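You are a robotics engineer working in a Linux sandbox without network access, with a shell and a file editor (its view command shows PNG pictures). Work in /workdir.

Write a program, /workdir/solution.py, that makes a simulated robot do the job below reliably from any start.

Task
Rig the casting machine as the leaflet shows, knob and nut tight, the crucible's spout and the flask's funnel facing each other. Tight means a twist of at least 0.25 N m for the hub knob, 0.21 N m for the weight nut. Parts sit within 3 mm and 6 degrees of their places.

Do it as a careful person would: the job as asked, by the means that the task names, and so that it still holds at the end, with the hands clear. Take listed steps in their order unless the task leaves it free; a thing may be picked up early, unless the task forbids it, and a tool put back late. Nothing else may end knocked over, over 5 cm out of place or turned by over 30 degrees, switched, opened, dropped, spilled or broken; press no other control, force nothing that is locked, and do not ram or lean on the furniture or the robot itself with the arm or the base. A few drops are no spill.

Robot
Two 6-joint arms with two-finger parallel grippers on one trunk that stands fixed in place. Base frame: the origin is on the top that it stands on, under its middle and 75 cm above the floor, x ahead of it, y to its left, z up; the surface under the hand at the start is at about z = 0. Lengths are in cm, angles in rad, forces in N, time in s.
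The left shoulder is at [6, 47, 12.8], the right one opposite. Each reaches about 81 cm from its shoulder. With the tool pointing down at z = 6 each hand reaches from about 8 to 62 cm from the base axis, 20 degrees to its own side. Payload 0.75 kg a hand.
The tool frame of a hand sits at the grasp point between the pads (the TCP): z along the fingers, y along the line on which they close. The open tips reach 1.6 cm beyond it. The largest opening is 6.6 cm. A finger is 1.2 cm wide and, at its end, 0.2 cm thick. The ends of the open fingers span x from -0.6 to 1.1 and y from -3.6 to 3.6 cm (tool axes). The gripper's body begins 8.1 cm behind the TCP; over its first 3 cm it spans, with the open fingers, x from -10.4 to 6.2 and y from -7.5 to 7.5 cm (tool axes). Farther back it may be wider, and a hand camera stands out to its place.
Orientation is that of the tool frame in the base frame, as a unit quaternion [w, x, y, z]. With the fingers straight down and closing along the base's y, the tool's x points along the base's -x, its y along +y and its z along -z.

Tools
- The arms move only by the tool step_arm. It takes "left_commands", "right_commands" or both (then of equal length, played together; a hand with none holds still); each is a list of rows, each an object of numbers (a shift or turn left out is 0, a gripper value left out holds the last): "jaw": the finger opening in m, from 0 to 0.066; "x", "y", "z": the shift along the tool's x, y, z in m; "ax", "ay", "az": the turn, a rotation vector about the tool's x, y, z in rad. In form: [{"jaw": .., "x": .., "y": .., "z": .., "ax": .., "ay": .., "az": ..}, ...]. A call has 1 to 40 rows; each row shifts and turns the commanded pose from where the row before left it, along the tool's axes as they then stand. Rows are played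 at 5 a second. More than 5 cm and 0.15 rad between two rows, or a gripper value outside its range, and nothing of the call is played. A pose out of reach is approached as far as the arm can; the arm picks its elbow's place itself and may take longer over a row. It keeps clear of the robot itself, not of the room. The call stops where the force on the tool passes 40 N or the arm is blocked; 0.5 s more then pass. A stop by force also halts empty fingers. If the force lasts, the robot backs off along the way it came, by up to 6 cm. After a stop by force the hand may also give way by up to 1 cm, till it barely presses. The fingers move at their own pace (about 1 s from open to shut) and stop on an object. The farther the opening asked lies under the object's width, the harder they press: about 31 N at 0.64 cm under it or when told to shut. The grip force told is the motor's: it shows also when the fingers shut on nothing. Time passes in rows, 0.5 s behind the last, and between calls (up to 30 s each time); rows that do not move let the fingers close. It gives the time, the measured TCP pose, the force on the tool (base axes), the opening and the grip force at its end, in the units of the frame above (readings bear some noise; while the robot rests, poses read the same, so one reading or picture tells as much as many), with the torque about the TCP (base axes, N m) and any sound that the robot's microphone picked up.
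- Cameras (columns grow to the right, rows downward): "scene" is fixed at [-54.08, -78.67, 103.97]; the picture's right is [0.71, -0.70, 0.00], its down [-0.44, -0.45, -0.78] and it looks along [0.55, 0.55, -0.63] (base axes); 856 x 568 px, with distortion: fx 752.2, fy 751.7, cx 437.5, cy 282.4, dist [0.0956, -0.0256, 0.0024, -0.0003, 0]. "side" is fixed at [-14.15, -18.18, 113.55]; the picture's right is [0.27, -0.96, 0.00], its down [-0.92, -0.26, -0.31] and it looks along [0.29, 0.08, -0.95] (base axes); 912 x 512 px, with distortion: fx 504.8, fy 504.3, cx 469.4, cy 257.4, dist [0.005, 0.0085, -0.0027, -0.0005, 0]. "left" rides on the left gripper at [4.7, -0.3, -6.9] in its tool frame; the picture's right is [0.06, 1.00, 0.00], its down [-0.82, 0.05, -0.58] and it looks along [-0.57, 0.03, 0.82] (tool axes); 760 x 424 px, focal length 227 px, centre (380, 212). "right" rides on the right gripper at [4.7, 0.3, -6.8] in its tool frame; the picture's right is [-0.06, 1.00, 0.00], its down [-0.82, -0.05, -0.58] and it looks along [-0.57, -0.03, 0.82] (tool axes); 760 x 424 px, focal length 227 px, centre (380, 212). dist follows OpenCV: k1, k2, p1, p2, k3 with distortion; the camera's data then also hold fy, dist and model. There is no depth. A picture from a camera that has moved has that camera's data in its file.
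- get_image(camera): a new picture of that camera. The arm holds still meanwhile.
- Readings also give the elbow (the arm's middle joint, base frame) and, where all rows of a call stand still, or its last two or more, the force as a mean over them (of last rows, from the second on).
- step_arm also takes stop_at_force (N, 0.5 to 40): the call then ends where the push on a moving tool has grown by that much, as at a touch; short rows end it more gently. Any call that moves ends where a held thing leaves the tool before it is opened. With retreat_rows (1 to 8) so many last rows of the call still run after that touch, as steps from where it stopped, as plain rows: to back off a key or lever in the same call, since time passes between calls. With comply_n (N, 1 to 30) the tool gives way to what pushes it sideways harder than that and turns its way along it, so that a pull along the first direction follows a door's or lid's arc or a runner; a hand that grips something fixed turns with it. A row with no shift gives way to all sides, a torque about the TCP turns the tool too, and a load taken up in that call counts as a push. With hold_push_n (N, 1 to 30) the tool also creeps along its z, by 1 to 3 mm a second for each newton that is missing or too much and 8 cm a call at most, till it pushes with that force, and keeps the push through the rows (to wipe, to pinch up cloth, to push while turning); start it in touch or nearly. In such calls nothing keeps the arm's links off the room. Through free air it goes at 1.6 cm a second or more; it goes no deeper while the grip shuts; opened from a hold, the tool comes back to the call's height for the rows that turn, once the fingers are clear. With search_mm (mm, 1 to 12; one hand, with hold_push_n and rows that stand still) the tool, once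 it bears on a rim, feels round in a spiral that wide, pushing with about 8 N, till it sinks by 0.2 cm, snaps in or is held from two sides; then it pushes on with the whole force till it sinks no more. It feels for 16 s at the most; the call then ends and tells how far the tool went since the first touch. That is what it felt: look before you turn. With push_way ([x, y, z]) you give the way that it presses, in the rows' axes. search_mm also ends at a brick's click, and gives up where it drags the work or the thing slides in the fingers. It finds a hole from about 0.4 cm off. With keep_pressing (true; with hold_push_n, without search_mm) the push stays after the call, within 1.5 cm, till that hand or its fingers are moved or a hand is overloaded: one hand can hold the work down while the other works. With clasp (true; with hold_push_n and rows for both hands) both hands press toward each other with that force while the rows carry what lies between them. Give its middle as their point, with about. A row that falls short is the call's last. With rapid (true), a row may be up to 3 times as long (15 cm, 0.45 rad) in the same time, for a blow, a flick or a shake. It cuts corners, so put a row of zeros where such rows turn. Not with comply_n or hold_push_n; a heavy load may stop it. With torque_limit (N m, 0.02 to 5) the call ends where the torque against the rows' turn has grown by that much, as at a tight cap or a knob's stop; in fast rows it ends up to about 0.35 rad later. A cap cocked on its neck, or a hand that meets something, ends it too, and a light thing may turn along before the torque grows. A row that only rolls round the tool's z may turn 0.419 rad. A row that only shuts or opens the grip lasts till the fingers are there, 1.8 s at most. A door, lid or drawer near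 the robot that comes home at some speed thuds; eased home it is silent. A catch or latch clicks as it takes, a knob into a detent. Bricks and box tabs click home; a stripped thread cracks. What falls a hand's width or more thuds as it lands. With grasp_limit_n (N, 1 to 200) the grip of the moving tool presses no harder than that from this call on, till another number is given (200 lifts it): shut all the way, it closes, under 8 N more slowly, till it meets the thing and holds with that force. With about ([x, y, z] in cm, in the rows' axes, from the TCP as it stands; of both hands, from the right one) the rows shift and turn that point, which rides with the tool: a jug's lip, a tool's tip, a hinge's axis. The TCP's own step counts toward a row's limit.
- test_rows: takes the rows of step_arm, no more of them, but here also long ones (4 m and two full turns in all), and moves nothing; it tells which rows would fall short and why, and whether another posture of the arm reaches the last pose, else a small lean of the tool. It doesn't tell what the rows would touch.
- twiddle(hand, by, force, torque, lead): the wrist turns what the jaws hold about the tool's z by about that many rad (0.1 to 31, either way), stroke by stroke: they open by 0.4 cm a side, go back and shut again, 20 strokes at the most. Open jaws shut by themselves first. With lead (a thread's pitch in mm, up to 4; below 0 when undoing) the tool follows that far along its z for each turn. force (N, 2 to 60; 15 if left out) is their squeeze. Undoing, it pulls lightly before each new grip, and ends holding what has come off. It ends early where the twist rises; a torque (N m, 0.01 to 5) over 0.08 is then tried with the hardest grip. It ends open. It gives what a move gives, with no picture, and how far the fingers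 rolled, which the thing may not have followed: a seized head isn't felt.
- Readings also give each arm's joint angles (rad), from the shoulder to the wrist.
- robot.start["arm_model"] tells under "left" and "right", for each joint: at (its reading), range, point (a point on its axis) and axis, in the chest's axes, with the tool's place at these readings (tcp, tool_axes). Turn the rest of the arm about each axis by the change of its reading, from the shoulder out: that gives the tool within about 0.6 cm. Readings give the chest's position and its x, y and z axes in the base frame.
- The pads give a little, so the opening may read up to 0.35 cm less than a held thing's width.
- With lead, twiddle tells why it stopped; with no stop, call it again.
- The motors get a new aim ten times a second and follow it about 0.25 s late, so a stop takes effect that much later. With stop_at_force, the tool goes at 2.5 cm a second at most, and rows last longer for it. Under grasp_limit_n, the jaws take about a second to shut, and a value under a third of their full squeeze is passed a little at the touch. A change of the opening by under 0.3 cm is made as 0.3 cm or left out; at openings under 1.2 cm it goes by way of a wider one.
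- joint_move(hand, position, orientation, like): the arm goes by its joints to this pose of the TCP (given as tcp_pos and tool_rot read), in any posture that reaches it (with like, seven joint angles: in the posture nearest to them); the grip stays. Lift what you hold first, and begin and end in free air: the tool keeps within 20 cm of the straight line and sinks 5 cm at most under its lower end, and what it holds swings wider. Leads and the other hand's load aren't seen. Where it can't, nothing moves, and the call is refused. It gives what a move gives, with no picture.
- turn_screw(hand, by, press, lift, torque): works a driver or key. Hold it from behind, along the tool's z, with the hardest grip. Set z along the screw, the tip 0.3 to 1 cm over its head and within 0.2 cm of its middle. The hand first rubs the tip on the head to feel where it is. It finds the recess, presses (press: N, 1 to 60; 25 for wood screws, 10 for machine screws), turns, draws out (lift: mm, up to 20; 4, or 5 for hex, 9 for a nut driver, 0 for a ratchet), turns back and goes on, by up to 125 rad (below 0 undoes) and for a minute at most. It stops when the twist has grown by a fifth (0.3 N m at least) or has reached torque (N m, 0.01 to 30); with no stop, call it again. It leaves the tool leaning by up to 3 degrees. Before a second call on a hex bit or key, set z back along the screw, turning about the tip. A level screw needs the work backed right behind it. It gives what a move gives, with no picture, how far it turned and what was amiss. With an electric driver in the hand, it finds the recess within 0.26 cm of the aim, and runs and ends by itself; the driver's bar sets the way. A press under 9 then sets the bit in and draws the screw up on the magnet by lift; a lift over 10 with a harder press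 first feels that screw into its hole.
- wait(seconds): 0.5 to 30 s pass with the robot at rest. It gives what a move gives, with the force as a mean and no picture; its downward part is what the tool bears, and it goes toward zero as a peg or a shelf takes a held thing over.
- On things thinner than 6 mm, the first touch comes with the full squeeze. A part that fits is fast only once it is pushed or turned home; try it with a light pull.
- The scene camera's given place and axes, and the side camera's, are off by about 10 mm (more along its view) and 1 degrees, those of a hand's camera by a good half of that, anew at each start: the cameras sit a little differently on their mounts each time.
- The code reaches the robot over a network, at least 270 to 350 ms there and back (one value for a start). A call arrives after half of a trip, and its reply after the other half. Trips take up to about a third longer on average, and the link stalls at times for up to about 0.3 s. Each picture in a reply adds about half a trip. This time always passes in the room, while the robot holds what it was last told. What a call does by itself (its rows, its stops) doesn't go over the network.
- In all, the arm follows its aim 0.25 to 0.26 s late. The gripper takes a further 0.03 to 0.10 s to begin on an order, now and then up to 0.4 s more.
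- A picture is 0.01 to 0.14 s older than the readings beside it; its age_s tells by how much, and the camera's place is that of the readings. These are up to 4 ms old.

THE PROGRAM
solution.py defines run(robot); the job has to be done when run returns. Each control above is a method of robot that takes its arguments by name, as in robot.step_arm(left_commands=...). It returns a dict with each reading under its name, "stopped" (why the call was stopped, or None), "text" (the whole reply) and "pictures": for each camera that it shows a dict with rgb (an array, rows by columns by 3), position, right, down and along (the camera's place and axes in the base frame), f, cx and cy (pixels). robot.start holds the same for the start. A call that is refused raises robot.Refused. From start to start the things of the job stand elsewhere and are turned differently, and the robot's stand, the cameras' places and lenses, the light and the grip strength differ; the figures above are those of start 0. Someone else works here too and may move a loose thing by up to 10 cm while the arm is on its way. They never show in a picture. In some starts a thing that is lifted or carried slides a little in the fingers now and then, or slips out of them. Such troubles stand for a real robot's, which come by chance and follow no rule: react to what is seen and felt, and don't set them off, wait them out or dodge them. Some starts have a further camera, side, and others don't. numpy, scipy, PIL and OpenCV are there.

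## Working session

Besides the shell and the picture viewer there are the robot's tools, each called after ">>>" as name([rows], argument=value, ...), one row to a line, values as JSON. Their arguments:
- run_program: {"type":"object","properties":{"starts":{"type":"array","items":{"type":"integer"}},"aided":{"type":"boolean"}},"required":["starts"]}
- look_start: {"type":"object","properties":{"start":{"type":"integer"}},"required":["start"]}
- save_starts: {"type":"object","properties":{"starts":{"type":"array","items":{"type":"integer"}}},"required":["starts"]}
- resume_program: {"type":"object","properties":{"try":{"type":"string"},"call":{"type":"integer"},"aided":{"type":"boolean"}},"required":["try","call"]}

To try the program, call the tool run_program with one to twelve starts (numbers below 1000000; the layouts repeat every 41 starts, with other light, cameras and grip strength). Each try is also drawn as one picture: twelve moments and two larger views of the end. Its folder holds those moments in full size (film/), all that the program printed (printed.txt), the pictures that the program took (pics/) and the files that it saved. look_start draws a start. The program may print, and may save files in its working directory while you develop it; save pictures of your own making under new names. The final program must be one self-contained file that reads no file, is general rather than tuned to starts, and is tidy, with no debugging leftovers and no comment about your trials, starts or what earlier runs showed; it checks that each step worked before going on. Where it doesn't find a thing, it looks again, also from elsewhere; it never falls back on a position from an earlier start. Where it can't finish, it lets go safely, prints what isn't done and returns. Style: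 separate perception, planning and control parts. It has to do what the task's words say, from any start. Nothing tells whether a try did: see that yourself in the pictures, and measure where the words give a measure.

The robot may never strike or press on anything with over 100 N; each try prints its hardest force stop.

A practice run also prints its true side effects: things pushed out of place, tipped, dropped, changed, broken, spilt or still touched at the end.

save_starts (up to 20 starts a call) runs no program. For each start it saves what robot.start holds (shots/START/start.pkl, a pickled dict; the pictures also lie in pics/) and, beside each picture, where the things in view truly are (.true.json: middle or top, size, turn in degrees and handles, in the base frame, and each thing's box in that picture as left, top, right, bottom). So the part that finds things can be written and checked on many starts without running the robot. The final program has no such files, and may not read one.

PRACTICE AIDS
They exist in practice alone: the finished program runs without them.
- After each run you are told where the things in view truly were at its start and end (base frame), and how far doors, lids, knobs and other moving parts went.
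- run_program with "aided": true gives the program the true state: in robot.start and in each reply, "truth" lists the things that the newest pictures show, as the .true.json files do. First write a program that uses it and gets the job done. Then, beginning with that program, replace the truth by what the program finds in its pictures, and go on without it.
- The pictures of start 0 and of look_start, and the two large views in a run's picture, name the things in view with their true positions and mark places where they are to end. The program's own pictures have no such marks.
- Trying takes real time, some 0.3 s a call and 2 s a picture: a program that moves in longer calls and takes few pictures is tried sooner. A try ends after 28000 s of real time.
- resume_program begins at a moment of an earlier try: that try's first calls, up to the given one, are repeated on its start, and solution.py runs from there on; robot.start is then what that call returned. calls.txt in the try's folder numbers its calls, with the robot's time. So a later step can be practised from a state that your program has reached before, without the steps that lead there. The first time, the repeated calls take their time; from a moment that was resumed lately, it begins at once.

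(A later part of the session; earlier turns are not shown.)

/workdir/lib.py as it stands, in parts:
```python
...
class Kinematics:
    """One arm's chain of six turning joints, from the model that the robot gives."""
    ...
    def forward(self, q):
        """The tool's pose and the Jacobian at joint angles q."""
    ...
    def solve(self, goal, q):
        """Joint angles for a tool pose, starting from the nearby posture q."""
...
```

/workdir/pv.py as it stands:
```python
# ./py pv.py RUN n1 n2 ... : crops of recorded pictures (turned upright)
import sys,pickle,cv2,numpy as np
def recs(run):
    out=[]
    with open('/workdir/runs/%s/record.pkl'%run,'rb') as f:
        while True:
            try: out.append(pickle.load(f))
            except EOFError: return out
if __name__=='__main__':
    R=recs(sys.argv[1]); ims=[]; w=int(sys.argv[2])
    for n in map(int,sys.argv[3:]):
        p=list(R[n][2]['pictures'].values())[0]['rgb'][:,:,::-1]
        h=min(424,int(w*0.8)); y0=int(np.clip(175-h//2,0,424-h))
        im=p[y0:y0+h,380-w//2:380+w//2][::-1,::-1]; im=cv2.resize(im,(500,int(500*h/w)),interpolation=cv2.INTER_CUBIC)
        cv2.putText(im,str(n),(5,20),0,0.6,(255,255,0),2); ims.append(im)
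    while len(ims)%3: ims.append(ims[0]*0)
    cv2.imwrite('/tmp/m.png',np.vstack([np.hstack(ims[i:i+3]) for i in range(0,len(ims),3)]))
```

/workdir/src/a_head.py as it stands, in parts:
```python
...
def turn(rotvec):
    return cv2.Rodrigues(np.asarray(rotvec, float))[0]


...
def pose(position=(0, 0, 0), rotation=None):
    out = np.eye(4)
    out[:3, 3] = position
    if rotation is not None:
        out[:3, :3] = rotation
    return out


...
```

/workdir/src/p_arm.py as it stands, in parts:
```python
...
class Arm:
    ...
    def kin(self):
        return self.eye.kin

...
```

```bash
cd /workdir; cat > lagplot.py <<'E'
from pv import *; from dbg import *
def series(run,side):
    R=recs(run); kin=Kinematics(R[0],side); J=Kinematics.JOINTS
    q=np.array(R[0][side+'_joint angles'])[J]; T=kin.forward(q)[0]; c=q.copy(); out=[]; way=np.zeros(6); last=np.zeros(6)
    for n,(name,kw,r) in enumerate(R[1:],1):
        if name!='step_arm' or side+'_commands' not in kw: 
            if name=='twiddle': break
            continue
        for row in kw[side+'_commands']:
            g=lambda *k:np.array([row.get(x,0) for x in k])
            T=T@pose(100*g('x','y','z'),turn(g('ax','ay','az'))); c2=kin.solve(T,c); d=c2-c; c=c2
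            rev=(np.sign(d)!=way)&(abs(d)>2e-4); last=np.where(rev,0,last)+d; way=np.where(rev,np.sign(d),way)
        q=np.array(r[side+'_joint angles'])[J]
        if r['stopped']: break
        out.append((n,q,(c-q)*1e3,last*1e3,r[side+'_finger_gap'],r[side+'_finger_force']))
    return out
if __name__=='__main__':
    for n,q,l,last,gap,f in series(sys.argv[1],sys.argv[2]):
        print(n,'q1 %.2f'%q[1],' '.join('%6.1f%s'%(a,'+' if b>20 else '-' if b<-20 else "'" if b>0 else '.') for a,b in zip(l,last)),'%.1f'%gap if f>5 else '')
E
./py lagplot.py 015_start10 left
```

```text
2 q1 0.03   -1.1-   -7.9-    6.9+   -5.2.   -4.7-   -0.6- 
4 q1 -0.21    3.2+   -5.4-    4.2+   -8.3-   -2.4-   10.9+ 
6 q1 0.23    2.6+    4.3+   -7.6-    0.5+   -5.0+   -2.7- 
8 q1 -0.17    4.0-   -7.5-   12.8+   -7.2-   -6.0+    3.4- 
10 q1 0.13    0.2+    7.9+   -7.3-    7.2+   -5.1'   -8.4- 
12 q1 -0.15   -2.3-   -4.8-    9.0+    8.9+    0.0+   -7.1- 
14 q1 -0.19    1.8-   -5.9'   -7.9-   -8.0-   -1.3-   14.9+ 
15 q1 -0.19    0.4-    8.4'   -9.2-   -8.0-    1.0-    8.5+ 
17 q1 -0.31   12.1-   -8.5-    3.1+  -17.5-    6.9-    4.9- 
19 q1 -0.43   11.9-   -4.9-  -12.3-  -13.9+    3.2+    8.6- 
38 q1 0.01    3.0+    7.1+   -6.6-    3.2+   -0.7-    0.8+ 
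40 q1 0.10    4.9'    8.6+    5.9+    3.6'   -0.3-    3.8' 
42 q1 0.15    7.3'   10.9+    5.2+   -3.6.   -2.7-    8.9' 
43 q1 0.15    4.3'   10.9+    4.2+    1.4.   -0.7-    1.9' 3.6
44 q1 0.10    3.8'  -15.4-  -12.5-    2.1'    1.6+  -11.5. 3.6
46 q1 0.58   -0.6'  -15.0-   11.1+    0.5+   -9.9-    3.8. 3.6
48 q1 0.70    6.3+   -1.3+    8.8+    6.6'   -6.1-    5.7' 3.6
50 q1 0.60    4.8'  -12.1+   10.0+    4.9+   -7.5-   -6.3- 3.6
52 q1 0.50    2.9'   -8.6+    6.1+   10.1+  -12.6-   -7.0- 3.6
54 q1 0.50    2.4'  -11.7+    2.1+   11.9+   -6.6-   -6.3- 3.6
56 q1 0.50    2.5'   -7.8+    8.4+   11.9+  -15.0-   -7.2- 3.6
58 q1 0.50    2.5'   -7.8+    8.4+    1.9+   -7.0-   -2.2- 
59 q1 0.43   -4.9-  -18.0-   -9.7-    3.0.   -1.0+    1.1' 
61 q1 0.46    0.5-    5.2+    4.4+  -11.8-   -6.5-   11.4' 
63 q1 0.52    2.8'   -2.2+    9.9+   -9.8'   -5.7-   12.0' 
65 q1 0.54    2.7'    0.5+    9.7+  -10.5'   -8.3-   10.9' 
66 q1 0.54    2.7'    0.5+    9.7+  -12.5'   -8.3-    8.9' 2.8
67 q1 0.50    3.9'  -25.7-   -3.6-  -14.9'   -5.3+    8.6. 2.7
69 q1 0.49    0.3+    2.7+   11.6+    0.0'   -5.1-    0.5+ 2.7
71 q1 0.61    2.4+    3.5+   12.7+    6.4'   -6.8-    4.6+ 2.7
73 q1 0.61    3.5'    0.7+   17.5+    4.6'   -6.6-    7.6' 2.7
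75 q1 0.61    1.8'    2.4+   11.6+    6.0'   -2.8-    5.2' 2.7
77 q1 0.62    3.4'   -2.5+   17.1+    6.0'   -6.1-    6.1' 2.7
79 q1 0.62    3.0'   -3.4.   13.4+    6.6'   -1.6-    3.6' 2.7
80 q1 0.62    2.5'    2.9'   20.8+    7.1'   -7.4-   -8.0. 2.7
82 q1 0.62    2.5'    2.9'   20.8+    7.1'   -5.4-   -8.0. 
83 q1 0.62    2.8'    4.0+   -6.0-    1.3'    2.3+   -6.7. 
85 q1 -0.28    4.1+   15.3+    2.0+   -0.9-    0.9-    5.9+ 
87 q1 -0.17   -4.8.   14.8+    4.8+    0.1-   -0.4-    4.2+ 
89 q1 -0.09    1.0.    9.4+    6.9+   -3.3.    0.2-   10.5+ 
90 q1 -0.09    2.0.    9.4+    4.9+    0.7.    0.2-    3.5+ 3.9
91 q1 -0.17    1.6.    1.3-   -5.2-    0.6'    0.0+   -0.8- 3.9
93 q1 0.66   -2.9-   -5.6-   -6.1+    1.6+    4.9-   -4.4' 3.9
95 q1 0.59    7.4'    7.2+   10.0+    5.4'   -2.7-    3.0' 3.9
97 q1 0.54    3.4'    2.6+   15.8+    3.3+   -8.7-   -7.6- 3.9
99 q1 0.52    3.0'    4.6+    7.4+    5.4+   -6.4-   -7.1. 3.9
101 q1 0.52    3.2'    5.7+   10.8+    6.7+   -6.5-   -7.3. 3.9
```

```bash
cd /workdir; cat > /tmp/raw.py <<'E'
import numpy as np
def show(robot,tag,r,name='hub knob'):
    p=robot.get_image(camera='left')
    t=[(t['centre'],t['yaw'],t['tilt']) for t in p['truth'] if t['name'] in(name,'casting arm')]
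    print(tag,r['clock'],r['left_tcp_pos'],'j6 %.2f'%r['left_joint angles'][6],'gap',r['left_finger_gap'],'F',r['left_contact_force'],'T',r['left_ft_torque'],r.get('fingers rolled'),r.get('strokes'),r['stopped'],t)
def run(robot):
    show(robot,'start',robot.start)
    r=robot.step_arm(left_commands=[{'z':-0.004},{'x':0.0},{'x':0.0}]); show(robot,'up',r)
    for i in range(12):
        r=robot.twiddle(hand='left',by=4.0,force=20,torque=0.4,lead=1.5); show(robot,'tw',r)
        if r['stopped']: break
    print(r['text'][-300:])
E
cp /tmp/raw.py solution.py
```

```text
(no output)
```

>>> resume_program(try="014_start10", call=68, aided=true)

```text
start 10: the program ran to its end; ended at 228 s after 5 calls; force stops 0; side effects: none; picture: runs/016_start10/film.png
truly, at the start (base frame, cm): casting arm middle [27.2, 20.9, 3.7], turned 180.0 degrees; thick washer middle [52.8, 42.0, 0.4], turned -8.0 degrees; counterweight middle [29.0, -4.0, 0.7], turned -134.0 degrees; counterweight middle [52.9, 33.8, 0.7], turned -142.0 degrees; counterweight middle [14.5, 32.6, 0.7], turned -41.0 degrees; stop rod middle [45.5, 37.0, 6.0], turned -90.0 degrees; flask cradle middle [27.1, -33.5, 1.4], turned -174.0 degrees; plaster flask middle [27.0, 7.4, 2.5], turned 59.0 degrees; crucible carriage middle [42.3, -29.6, 0.9], turned -160.0 degrees; crucible middle [46.2, -17.9, 1.9], turned 3.0 degrees; hub knob middle [21.7, 27.2, 1.2], turned -93.0 degrees; weight nut middle [32.5, 45.3, 0.8], turned 143.0 degrees; flask chock middle [34.5, -18.0, 1.2], turned -90.0 degrees; arm rest middle [22.9, 6.5, 0.6], turned -90.0 degrees; weight board middle [35.5, 33.5, 1.5], turned -90.0 degrees; casting machine leaflet middle [62.0, 4.2, 13.3], turned -89.0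 degrees
truly, at the end (base frame, cm): casting arm middle [37.5, 4.6, 9.9], turned -89.0 degrees; thick washer middle [53.3, 41.7, 0.4], turned -180.0 degrees; counterweight middle [29.0, -4.0, 0.7], turned -134.0 degrees; counterweight middle [52.9, 33.8, 0.7], turned -142.0 degrees; counterweight middle [14.5, 32.6, 0.7], turned -41.0 degrees; stop rod middle [45.5, 37.0, 6.0], turned -90.0 degrees; flask cradle middle [27.1, -33.5, 1.4], turned -174.0 degrees; plaster flask middle [27.0, 7.4, 2.5], turned 59.0 degrees; crucible carriage middle [42.3, -29.6, 0.9], turned -160.0 degrees; crucible middle [46.2, -17.9, 1.9], turned 3.0 degrees; hub knob middle [21.7, 27.2, 1.2], turned -93.0 degrees; weight nut middle [32.5, 45.3, 0.8], turned 143.0 degrees; weight board middle [35.5, 33.5, 1.5], turned -90.0 degrees; stepped stick middle [37.0, -46.5, 8.0], turned -90.0 degrees; end knob middle [29.5, -46.5, 2.0], turned -90.0 degrees; stick board middle [33.5, -46.5, 1.0], turned -90.0 degrees
start 203.8 [52.86, 42.03, 5.0] j6 0.44 gap 2.68 F [-0.1, 0.2, -1.5] T [-0.01, -0.03, 0.04] None None None [([37.5, 4.6, 9.9], -89.0, 1), ([21.7, 27.2, 1.2], -93.0, 5)]
up 205.7 [52.89, 42.04, 5.35] j6 0.44 gap 2.68 F [0.5, -0.5, -1.1] T [0.0, 0.01, 0.03] None None None [([37.5, 4.6, 9.9], -89.0, 1), ([21.7, 27.2, 1.2], -93.0, 5)]
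tw 227.7 [53.09, 41.95, 5.02] j6 0.46 gap 0.0 F [0.3, -0.6, 0.3] T [-0.01, 0.02, 0.0] 3.142 2 the grip shut on nothing [([37.5, 4.6, 9.9], -89.0, 1), ([21.7, 27.2, 1.2], -93.0, 5)]
p: 6.6
right_finger_force: 0.0
right_joint angles: [0.084, -0.429, 0.0, 1.735, 0.0, 1.827, 0.082]
right_elbow: [-1.01, -47.61, 42.61]
chest position: [-0.03, 0.01, 12.8]
chest axes: [[1.0, 0.0, 0.0], [0.0, 1.0, 0.0], [0.0, 0.0, 1.0]]
fingers rolled: 3.142
strokes: 2
stopped: the grip shut on nothing
```

```bash
cd /workdir; tail -9 runs/014_start10/calls.txt; head -3 runs/014_start10/calls.txt
```

```text
107 272.7 s step_arm
108 275.4 s step_arm
109 275.8 s get_image
110 319.3 s twiddle
111 384.6 s twiddle
112 385.9 s step_arm
113 388.1 s step_arm
114 388.6 s get_image
115 394.2 s step_arm
1 3.0 s step_arm
2 5.2 s step_arm
3 5.7 s get_image
```

>>> resume_program(try="014_start10", call=109, aided=true)

```text
start 10: the program ran to its end; ended at 516 s after 23 calls; force stops 0; side effects: none; picture: runs/017_start10/film.png
truly, at the start (base frame, cm): casting arm middle [27.2, 20.9, 3.7], turned 180.0 degrees; thick washer middle [52.8, 42.0, 0.4], turned -8.0 degrees; counterweight middle [29.0, -4.0, 0.7], turned -134.0 degrees; counterweight middle [52.9, 33.8, 0.7], turned -142.0 degrees; counterweight middle [14.5, 32.6, 0.7], turned -41.0 degrees; stop rod middle [45.5, 37.0, 6.0], turned -90.0 degrees; flask cradle middle [27.1, -33.5, 1.4], turned -174.0 degrees; plaster flask middle [27.0, 7.4, 2.5], turned 59.0 degrees; crucible carriage middle [42.3, -29.6, 0.9], turned -160.0 degrees; crucible middle [46.2, -17.9, 1.9], turned 3.0 degrees; hub knob middle [21.7, 27.2, 1.2], turned -93.0 degrees; weight nut middle [32.5, 45.3, 0.8], turned 143.0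 degrees; flask chock middle [34.5, -18.0, 1.2], turned -90.0 degrees; arm rest middle [22.9, 6.5, 0.6], turned -90.0 degrees; weight board middle [35.5, 33.5, 1.5], turned -90.0 degrees; casting machine leaflet middle [62.0, 4.2, 13.3], turned -89.0 degrees
truly, at the end (base frame, cm): casting arm middle [37.6, 4.7, 9.9], turned -88.0 degrees; thick washer middle [37.5, 6.5, 7.8], turned 69.0 degrees; counterweight middle [29.0, -4.0, 0.7], turned -134.0 degrees; counterweight middle [52.9, 33.8, 0.7], turned -142.0 degrees; counterweight middle [14.5, 32.6, 0.7], turned -41.0 degrees; stop rod middle [45.5, 37.0, 6.0], turned -90.0 degrees; flask cradle middle [27.1, -33.5, 1.4], turned -174.0 degrees; plaster flask middle [27.0, 7.4, 2.5], turned 59.0 degrees; crucible carriage middle [42.3, -29.6, 0.9], turned -160.0 degrees; crucible middle [46.2, -17.9, 1.9], turned 3.0 degrees; hub knob middle [37.5, 6.5, 9.3], turned -139.0 degrees; weight nut middle [32.5, 45.3, 0.8], turned 143.0 degrees; arm rest middle [22.9, 6.5, 0.6], turned -90.0 degrees; casting machine leaflet middle [62.0, 4.2, 13.3], turned -89.0 degrees; flask chock middle [34.5, -18.0, 1.2], turned -90.0 degrees; stepped stick middle [37.0, -46.5, 8.0], turned -90.0 degrees
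start 275.8 [37.64, 6.84, 11.59] j6 0.09 gap 3.63 F [2.0, -1.0, 12.6] T [0.27, -0.07, 0.05] None None None [([37.5, 4.6, 9.9], -89.0, 1), ([37.5, 6.5, 10.2], -112.0, 0)]
up 278.0 [37.64, 6.84, 11.6] j6 0.09 gap 3.61 F [0.4, -1.5, 4.7] T [0.09, -0.22, 0.07] None None None [([37.5, 4.6, 9.9], -89.0, 1), ([37.5, 6.5, 10.2], -112.0, 0)]
tw 297.9 [37.53, 6.84, 11.7] j6 -0.74 gap 5.54 F [-2.1, 2.7, 0.0] T [0.02, -0.03, 0.05] 3.997 3 None [([37.5, 4.6, 9.9], -89.0, 1), ([37.5, 6.5, 10.1], 19.0, 0)]
tw 316.9 [37.44, 7.03, 11.49] j6 -1.57 gap 5.55 F [-1.3, 0.0, -0.2] T [-0.03, 0.01, 0.01] 3.997 3 None [([37.5, 4.6, 9.9], -89.0, 1), ([37.5, 6.5, 10.0], 152.0, 0)]
tw 335.7 [37.47, 7.0, 11.45] j6 -2.40 gap 5.62 F [0.0, -0.3, -1.6] T [-0.05, 0.02, 0.0] 3.997 2 None [([37.5, 4.6, 9.9], -89.0, 1), ([37.5, 6.5, 9.9], -76.0, 0)]
tw 363.3 [37.6, 6.83, 10.64] j6 -0.10 gap 5.52 F [1.2, -1.2, 0.7] T [-0.02, -0.02, 0.0] 3.997 3 None [([37.5, 4.6, 9.9], -89.0, 1), ([37.5, 6.5, 9.8], 58.0, 0)]
tw 382.8 [37.37, 7.0, 10.33] j6 -0.93 gap 5.56 F [-0.6, 0.3, -0.1] T [-0.02, -0.02, 0.04] 3.997 3 None [([37.5, 4.6, 9.9], -89.0, 1), ([37.5, 6.5, 9.7], -170.0, 0)]
tw 401.7 [37.59, 6.83, 10.58] j6 -1.75 gap 5.54 F [0.1, 0.3, 0.4] T [0.02, -0.03, 0.02] 3.997 3 None [([37.5, 4.6, 9.9], -89.0, 1), ([37.5, 6.5, 9.6], -37.0, 0)]
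tw 419.9 [37.58, 6.96, 10.27] j6 -2.58 gap 5.52 F [0.5, -0.9, -1.0] T [-0.05, 0.0, 0.04] 3.997 2 None [([37.5, 4.6, 9.9], -89.0, 1), ([37.5, 6.5, 9.5], 96.0, 0)]
tw 458.5 [37.07, 6.71, 9.25] j6 -0.42 gap 6.57 F [-0.7, 1.8, 0.2] T [0.04, 0.03, 0.02] 3.997 3 None [([37.6, 4.7, 9.9], -88.0, 0), ([37.5, 6.5, 9.4], -138.0, 0)]
tw 488.8 [37.52, 6.87, 9.29] j6 -1.27 gap 6.6 F [0.0, -0.6, 0.3] T [0.03, 0.0, -0.01] 3.997 3 None [([37.6, 4.7, 9.9], -88.0, 1), ([37.5, 6.5, 9.3], -10.0, 0)]
tw 515.6 [37.58, 6.89, 9.36] j6 0.41 gap 5.17 F [-0.5, 0.1, 1.2] T [0.01, -0.02, -0.01] 2.112 3 the twist at the wrist rose to the torque asked for [([37.6, 4.7, 9.9], -88.0, 0), ([37.5, 6.5, 9.3], -139.0, 0)]
0.1
right_joint angles: [0.084, -0.429, 0.0, 1.735, 0.0, 1.827, 0.082]
right_elbow: [-1.01, -47.61, 42.61]
chest position: [-0.03, 0.01, 12.8]
chest axes: [[1.0, 0.0, 0.0], [0.0, 1.0, 0.0], [0.0, 0.0, 1.0]]
fingers rolled: 2.112
strokes: 3
stopped: the twist at the wrist rose to the torque asked for
```

```bash
cd /workdir; head -16 runs/017_start10/printed.txt
```

```text
start 275.8 [37.64, 6.84, 11.59] j6 0.09 gap 3.63 F [2.0, -1.0, 12.6] T [0.27, -0.07, 0.05] None None None [([37.5, 4.6, 9.9], -89.0, 1), ([37.5, 6.5, 10.2], -112.0, 0)]
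up 278.0 [37.64, 6.84, 11.6] j6 0.09 gap 3.61 F [0.4, -1.5, 4.7] T [0.09, -0.22, 0.07] None None None [([37.5, 4.6, 9.9], -89.0, 1), ([37.5, 6.5, 10.2], -112.0, 0)]
tw 297.9 [37.53, 6.84, 11.7] j6 -0.74 gap 5.54 F [-2.1, 2.7, 0.0] T [0.02, -0.03, 0.05] 3.997 3 None [([37.5, 4.6, 9.9], -89.0, 1), ([37.5, 6.5, 10.1], 19.0, 0)]
tw 316.9 [37.44, 7.03, 11.49] j6 -1.57 gap 5.55 F [-1.3, 0.0, -0.2] T [-0.03, 0.01, 0.01] 3.997 3 None [([37.5, 4.6, 9.9], -89.0, 1), ([37.5, 6.5, 10.0], 152.0, 0)]
tw 335.7 [37.47, 7.0, 11.45] j6 -2.40 gap 5.62 F [0.0, -0.3, -1.6] T [-0.05, 0.02, 0.0] 3.997 2 None [([37.5, 4.6, 9.9], -89.0, 1), ([37.5, 6.5, 9.9], -76.0, 0)]
tw 363.3 [37.6, 6.83, 10.64] j6 -0.10 gap 5.52 F [1.2, -1.2, 0.7] T [-0.02, -0.02, 0.0] 3.997 3 None [([37.5, 4.6, 9.9], -89.0, 1), ([37.5, 6.5, 9.8], 58.0, 0)]
tw 382.8 [37.37, 7.0, 10.33] j6 -0.93 gap 5.56 F [-0.6, 0.3, -0.1] T [-0.02, -0.02, 0.04] 3.997 3 None [([37.5, 4.6, 9.9], -89.0, 1), ([37.5, 6.5, 9.7], -170.0, 0)]
tw 401.7 [37.59, 6.83, 10.58] j6 -1.75 gap 5.54 F [0.1, 0.3, 0.4] T [0.02, -0.03, 0.02] 3.997 3 None [([37.5, 4.6, 9.9], -89.0, 1), ([37.5, 6.5, 9.6], -37.0, 0)]
tw 419.9 [37.58, 6.96, 10.27] j6 -2.58 gap 5.52 F [0.5, -0.9, -1.0] T [-0.05, 0.0, 0.04] 3.997 2 None [([37.5, 4.6, 9.9], -89.0, 1), ([37.5, 6.5, 9.5], 96.0, 0)]
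tw 458.5 [37.07, 6.71, 9.25] j6 -0.42 gap 6.57 F [-0.7, 1.8, 0.2] T [0.04, 0.03, 0.02] 3.997 3 None [([37.6, 4.7, 9.9], -88.0, 0), ([37.5, 6.5, 9.4], -138.0, 0)]
tw 488.8 [37.52, 6.87, 9.29] j6 -1.27 gap 6.6 F [0.0, -0.6, 0.3] T [0.03, 0.0, -0.01] 3.997 3 None [([37.6, 4.7, 9.9], -88.0, 1), ([37.5, 6.5, 9.3], -10.0, 0)]
tw 515.6 [37.58, 6.89, 9.36] j6 0.41 gap 5.17 F [-0.5, 0.1, 1.2] T [0.01, -0.02, -0.01] 2.112 3 the twist at the wrist rose to the torque asked for [([37.6, 4.7, 9.9], -88.0, 0), ([37.5, 6.5, 9.3], -139.0, 0)]
0.1
right_joint angles: [0.084, -0.429, 0.0, 1.735, 0.0, 1.827, 0.082]
right_elbow: [-1.01, -47.61, 42.61]
chest position: [-0.03, 0.01, 12.8]
```

```bash
cd /workdir
cat > /tmp/raw.py <<'E'
import numpy as np
def show(robot,tag,r,pic=True):
    t=[(t['centre'],t['yaw']) for t in robot.get_image(camera='left')['truth'] if t['name'] in('hub knob','casting arm')] if pic else ''
    print(tag,r['left_tcp_pos'],'j6 %.2f'%r['left_joint angles'][6],'gap',r['left_finger_gap'],r['left_finger_force'],'F',r.get('left_mean force'),'T',r['left_ft_torque'],r['stopped'],t,[l for l in r['text'].split('\n') if 'sound' in l or 'torque' in l and 'ft_' not in l])
def run(robot):
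    S=[{'x':0.0}]
    def go(rows,**k): return robot.step_arm(left_commands=rows,**k)
    show(robot,'up',go([{'z':-0.016,'jaw':0.05}]+[{'az':0.4}]*3+S*3),0)
    show(robot,'grip',go([{'jaw':0.0}]+S*2),0)
    show(robot,'undo',go([{'az':-0.4}]*8+S*3))
    show(robot,'soft',go([{'jaw':0.05}]+[{'jaw':0.0}]+S*2,grasp_limit_n=10),0)
    show(robot,'fast',go([{'az':0.4}]*12,torque_limit=0.12))
    show(robot,'rest',go(S*3),0)
    for i in range(3): show(robot,'slow',go([{'az':0.04}]*3+S*3),i==2)
    show(robot,'hard',go([{'jaw':0.0}]+S*2,grasp_limit_n=200),0)
    for i in range(7): show(robot,'slow',go([{'az':0.04}]*2+S*3),i%2==0)
E
cp /tmp/raw.py solution.py; tail -1 runs/017_start10/calls.txt
```

```text
132 516.0 s get_image
```

>>> resume_program(try="017_start10", call=132, aided=true)

```text
start 10: the program ran to its end; ended at 555 s after 24 calls; force stops 0; side effects: caster knob is still touched; picture: runs/018_start10/film.png
truly, at the start (base frame, cm): casting arm middle [27.2, 20.9, 3.7], turned 180.0 degrees; thick washer middle [52.8, 42.0, 0.4], turned -8.0 degrees; counterweight middle [29.0, -4.0, 0.7], turned -134.0 degrees; counterweight middle [52.9, 33.8, 0.7], turned -142.0 degrees; counterweight middle [14.5, 32.6, 0.7], turned -41.0 degrees; stop rod middle [45.5, 37.0, 6.0], turned -90.0 degrees; flask cradle middle [27.1, -33.5, 1.4], turned -174.0 degrees; plaster flask middle [27.0, 7.4, 2.5], turned 59.0 degrees; crucible carriage middle [42.3, -29.6, 0.9], turned -160.0 degrees; crucible middle [46.2, -17.9, 1.9], turned 3.0 degrees; hub knob middle [21.7, 27.2, 1.2], turned -93.0 degrees; weight nut middle [32.5, 45.3, 0.8], turned 143.0 degrees; flask chock middle [34.5, -18.0, 1.2], turned -90.0 degrees; arm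 rest middle [22.9, 6.5, 0.6], turned -90.0 degrees; weight board middle [35.5, 33.5, 1.5], turned -90.0 degrees; casting machine leaflet middle [62.0, 4.2, 13.3], turned -89.0 degrees
truly, at the end (base frame, cm): casting arm middle [37.6, 4.7, 9.9], turned -88.0 degrees; thick washer middle [37.5, 6.5, 7.8], turned 68.0 degrees; counterweight middle [29.0, -4.0, 0.7], turned -134.0 degrees; counterweight middle [52.9, 33.8, 0.7], turned -142.0 degrees; counterweight middle [14.5, 32.6, 0.7], turned -41.0 degrees; stop rod middle [45.5, 37.0, 6.0], turned -90.0 degrees; flask cradle middle [27.1, -33.5, 1.4], turned -174.0 degrees; plaster flask middle [27.0, 7.4, 2.5], turned 59.0 degrees; crucible carriage middle [42.3, -29.6, 0.9], turned -160.0 degrees; crucible middle [46.2, -17.9, 1.9], turned 3.0 degrees; hub knob middle [37.5, 6.5, 9.3], turned -133.0 degrees; weight nut middle [32.5, 45.3, 0.8], turned 143.0 degrees; arm rest middle [22.9, 6.5, 0.6], turned -90.0 degrees; casting machine leaflet middle [62.0, 4.2, 13.3], turned -89.0 degrees; stepped stick middle [37.0, -46.5, 8.0], turned -90.0 degrees; flask chock middle [34.5, -18.0, 1.2], turned -90.0 degrees
up [37.53, 7.0, 10.56] j6 -0.77 gap 5.17 0.2 F [-0.34, 0.5, -0.82] T [-0.02, -0.04, 0.05] None  []
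grip [37.61, 7.04, 10.61] j6 -0.78 gap 3.94 20.5 F [-0.63, 1.18, -0.11] T [-0.01, -0.16, -0.01] None  []
undo [37.55, 6.59, 10.71] j6 2.41 gap 3.69 20.9 F [0.73, -1.97, 0.14] T [-0.01, -0.01, -0.07] None [([37.6, 4.7, 9.9], -88.0), ([37.5, 6.5, 9.3], -30.0)] []
soft [37.57, 6.83, 10.79] j6 2.42 gap 3.76 10.0 F [-0.87, 0.67, -0.09] T [-0.07, -0.07, -0.03] None  []
fast [37.55, 6.87, 10.77] j6 0.84 gap 3.67 8.0 F None T [-0.11, 0.08, -0.15] stopped in row 5 (left hand): the torque grew by the amount asked; the commanded pose is now the measured one [([37.6, 4.7, 9.9], -88.0), ([37.5, 6.5, 9.3], -115.0)] ['stopped in row 5 (left hand): the torque grew by the amount asked; the commanded pose is now the measured one']
rest [37.55, 6.88, 10.77] j6 0.85 gap 3.66 10.0 F [1.53, -0.85, 2.38] T [-0.04, 0.05, -0.08] None  []
slow [37.51, 6.88, 10.78] j6 0.75 gap 3.66 10.1 F [0.04, -0.83, 0.3] T [0.0, 0.01, 0.13] None  []
slow [37.47, 6.89, 10.79] j6 0.62 gap 3.67 10.3 F [-0.56, -0.29, -0.01] T [0.06, -0.06, 0.22] None  []
slow [37.38, 6.9, 10.77] j6 0.51 gap 3.76 10.2 F [-1.93, 1.44, 1.85] T [-0.07, 0.06, 0.28] None [([37.6, 4.7, 9.9], -88.0), ([37.5, 6.5, 9.3], -123.0)] []
hard [37.38, 6.91, 10.77] j6 0.50 gap 3.74 20.7 F [-1.48, 1.62, 0.34] T [-0.18, -0.04, 0.16] None  []
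slow [37.38, 6.93, 10.78] j6 0.44 gap 3.74 20.3 F [-1.73, 0.13, 2.23] T [0.2, -0.08, 0.38] None [([37.6, 4.7, 9.9], -88.0), ([37.5, 6.5, 9.3], -127.0)] []
slow [37.3, 7.0, 10.8] j6 0.35 gap 3.76 21.0 F [-3.61, 3.24, 0.2] T [0.07, -0.14, 0.49] None  []
slow [37.25, 7.06, 10.82] j6 0.28 gap 3.76 20.6 F [-3.93, 4.16, 3.08] T [0.22, -0.06, 0.48] None [([37.6, 4.7, 9.9], -88.0), ([37.5, 6.5, 9.3], -131.0)] []
slow [37.15, 7.17, 10.82] j6 0.20 gap 3.75 21.0 F [-4.27, 5.0, 2.52] T [0.17, -0.09, 0.46] None  []
slow [37.09, 7.36, 10.85] j6 0.11 gap 3.64 18.8 F [-6.73, 8.62, 3.68] T [0.11, -0.1, 0.31] None [([37.6, 4.7, 9.9], -88.0), ([37.5, 6.5, 9.3], -132.0)] []
slow [37.07, 7.5, 10.84] j6 0.03 gap 3.55 16.8 F [-9.36, 11.82, 4.86] T [0.16, -0.07, 0.37] None  []
slow [37.05, 7.66, 10.86] j6 -0.04 gap 3.51 19.8 F [-10.46, 13.17, 6.89] T [0.23, -0.12, 0.46] None [([37.6, 4.7, 9.9], -88.0), ([37.5, 6.5, 9.3], -133.0)] []
```

```bash
cd /workdir; cat > /tmp/raw.py <<'E'
import numpy as np
def show(robot,tag,r,pic=True):
    t=[(t['centre'],t['yaw']) for t in robot.get_image(camera='left')['truth'] if t['name'] in('hub knob',)] if pic else ''
    print(tag,r['clock'],r['left_tcp_pos'],'j6 %.2f'%r['left_joint angles'][6],'gap',r['left_finger_gap'],r['left_finger_force'],'T',r['left_ft_torque'][2],r.get('fingers rolled'),r.get('strokes'),r['stopped'],t,[l for l in r['text'].split('\n') if 'sound' in l])
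def run(robot):
    S=[{'x':0.0}]
    def go(rows,**k): return robot.step_arm(left_commands=rows,**k)
    r=robot.start
    for tq in (0.15,0.25,0.32,0.4,0.6,1.2):
        r=robot.twiddle(hand='left',by=1.5,force=15,torque=tq); show(robot,'tw%.2f'%tq,r)
        if r['left_tcp_pos'][2]<10.4: go([{'z':-0.006}]+S*2)
E
cp /tmp/raw.py solution.py; head -30 runs/018_start10/calls.txt | tail -0; sed -n '133,141p' runs/018_start10/calls.txt
```

```text
133 518.4 s step_arm
134 520.1 s step_arm
135 523.2 s step_arm
136 523.6 s get_image
137 526.6 s step_arm
138 529.5 s step_arm
139 529.8 s get_image
140 531.5 s step_arm
141 533.5 s step_arm
```

>>> resume_program(try="018_start10", call=137, aided=true)

```text
start 10: the program ran to its end; ended at 618 s after 13 calls; force stops 0; side effects: caster knob is still touched; picture: runs/019_start10/film.png
truly, at the start (base frame, cm): casting arm middle [27.2, 20.9, 3.7], turned 180.0 degrees; thick washer middle [52.8, 42.0, 0.4], turned -8.0 degrees; counterweight middle [29.0, -4.0, 0.7], turned -134.0 degrees; counterweight middle [52.9, 33.8, 0.7], turned -142.0 degrees; counterweight middle [14.5, 32.6, 0.7], turned -41.0 degrees; stop rod middle [45.5, 37.0, 6.0], turned -90.0 degrees; flask cradle middle [27.1, -33.5, 1.4], turned -174.0 degrees; plaster flask middle [27.0, 7.4, 2.5], turned 59.0 degrees; crucible carriage middle [42.3, -29.6, 0.9], turned -160.0 degrees; crucible middle [46.2, -17.9, 1.9], turned 3.0 degrees; hub knob middle [21.7, 27.2, 1.2], turned -93.0 degrees; weight nut middle [32.5, 45.3, 0.8], turned 143.0 degrees; flask chock middle [34.5, -18.0, 1.2], turned -90.0 degrees; arm rest middle [22.9, 6.5, 0.6], turned -90.0 degrees; weight board middle [35.5, 33.5, 1.5], turned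 -90.0 degrees; casting machine leaflet middle [62.0, 4.2, 13.3], turned -89.0 degrees
truly, at the end (base frame, cm): casting arm middle [37.6, 4.7, 9.9], turned -88.0 degrees; thick washer middle [37.5, 6.5, 7.8], turned 68.0 degrees; counterweight middle [29.0, -4.0, 0.7], turned -134.0 degrees; counterweight middle [52.9, 33.8, 0.7], turned -142.0 degrees; counterweight middle [14.5, 32.6, 0.7], turned -41.0 degrees; stop rod middle [45.5, 37.0, 6.0], turned -90.0 degrees; flask cradle middle [27.1, -33.5, 1.4], turned -174.0 degrees; plaster flask middle [27.0, 7.4, 2.5], turned 59.0 degrees; crucible carriage middle [42.3, -29.6, 0.9], turned -160.0 degrees; crucible middle [46.2, -17.9, 1.9], turned 3.0 degrees; hub knob middle [37.5, 6.5, 9.3], turned -133.0 degrees; weight nut middle [32.5, 45.3, 0.8], turned 143.0 degrees; arm rest middle [22.9, 6.5, 0.6], turned -90.0 degrees; casting machine leaflet middle [62.0, 4.2, 13.3], turned -89.0 degrees; stepped stick middle [37.0, -46.5, 8.0], turned -90.0 degrees; weight board middle [35.5, 33.5, 1.5], turned -90.0 degrees
tw0.15 535.0 [37.49, 6.84, 10.72] j6 0.93 gap 5.76 0.2 T 0.05 1.501 2 None [([37.5, 6.5, 9.3], -110.0)] []
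tw0.25 549.0 [37.61, 6.86, 10.64] j6 0.71 gap 5.55 0.0 T -0.03 0.14 2 the twist at the wrist rose to the torque asked for [([37.5, 6.5, 9.3], -123.0)] []
tw0.32 567.4 [37.54, 6.86, 10.79] j6 0.55 gap 6.58 0.0 T -0.04 0.0 2 the twist at the wrist rose to the torque asked for [([37.5, 6.5, 9.3], -127.0)] []
tw0.40 592.0 [37.32, 7.17, 10.35] j6 -0.16 gap 6.6 0.0 T 0.04 1.501 2 None [([37.5, 6.5, 9.3], -130.0)] []
tw0.60 614.7 [39.49, 8.6, 10.82] j6 -1.57 gap 0.0 15.5 T -0.01 1.047 2 the grip shut on nothing [([37.5, 6.5, 9.3], -133.0)] []
tw1.20 617.6 [39.49, 8.61, 10.84] j6 -1.57 gap 0.0 14.6 T 0.01 0.0 0 the jaws are shut, and hold nothing [([37.5, 6.5, 9.3], -133.0)] []
```

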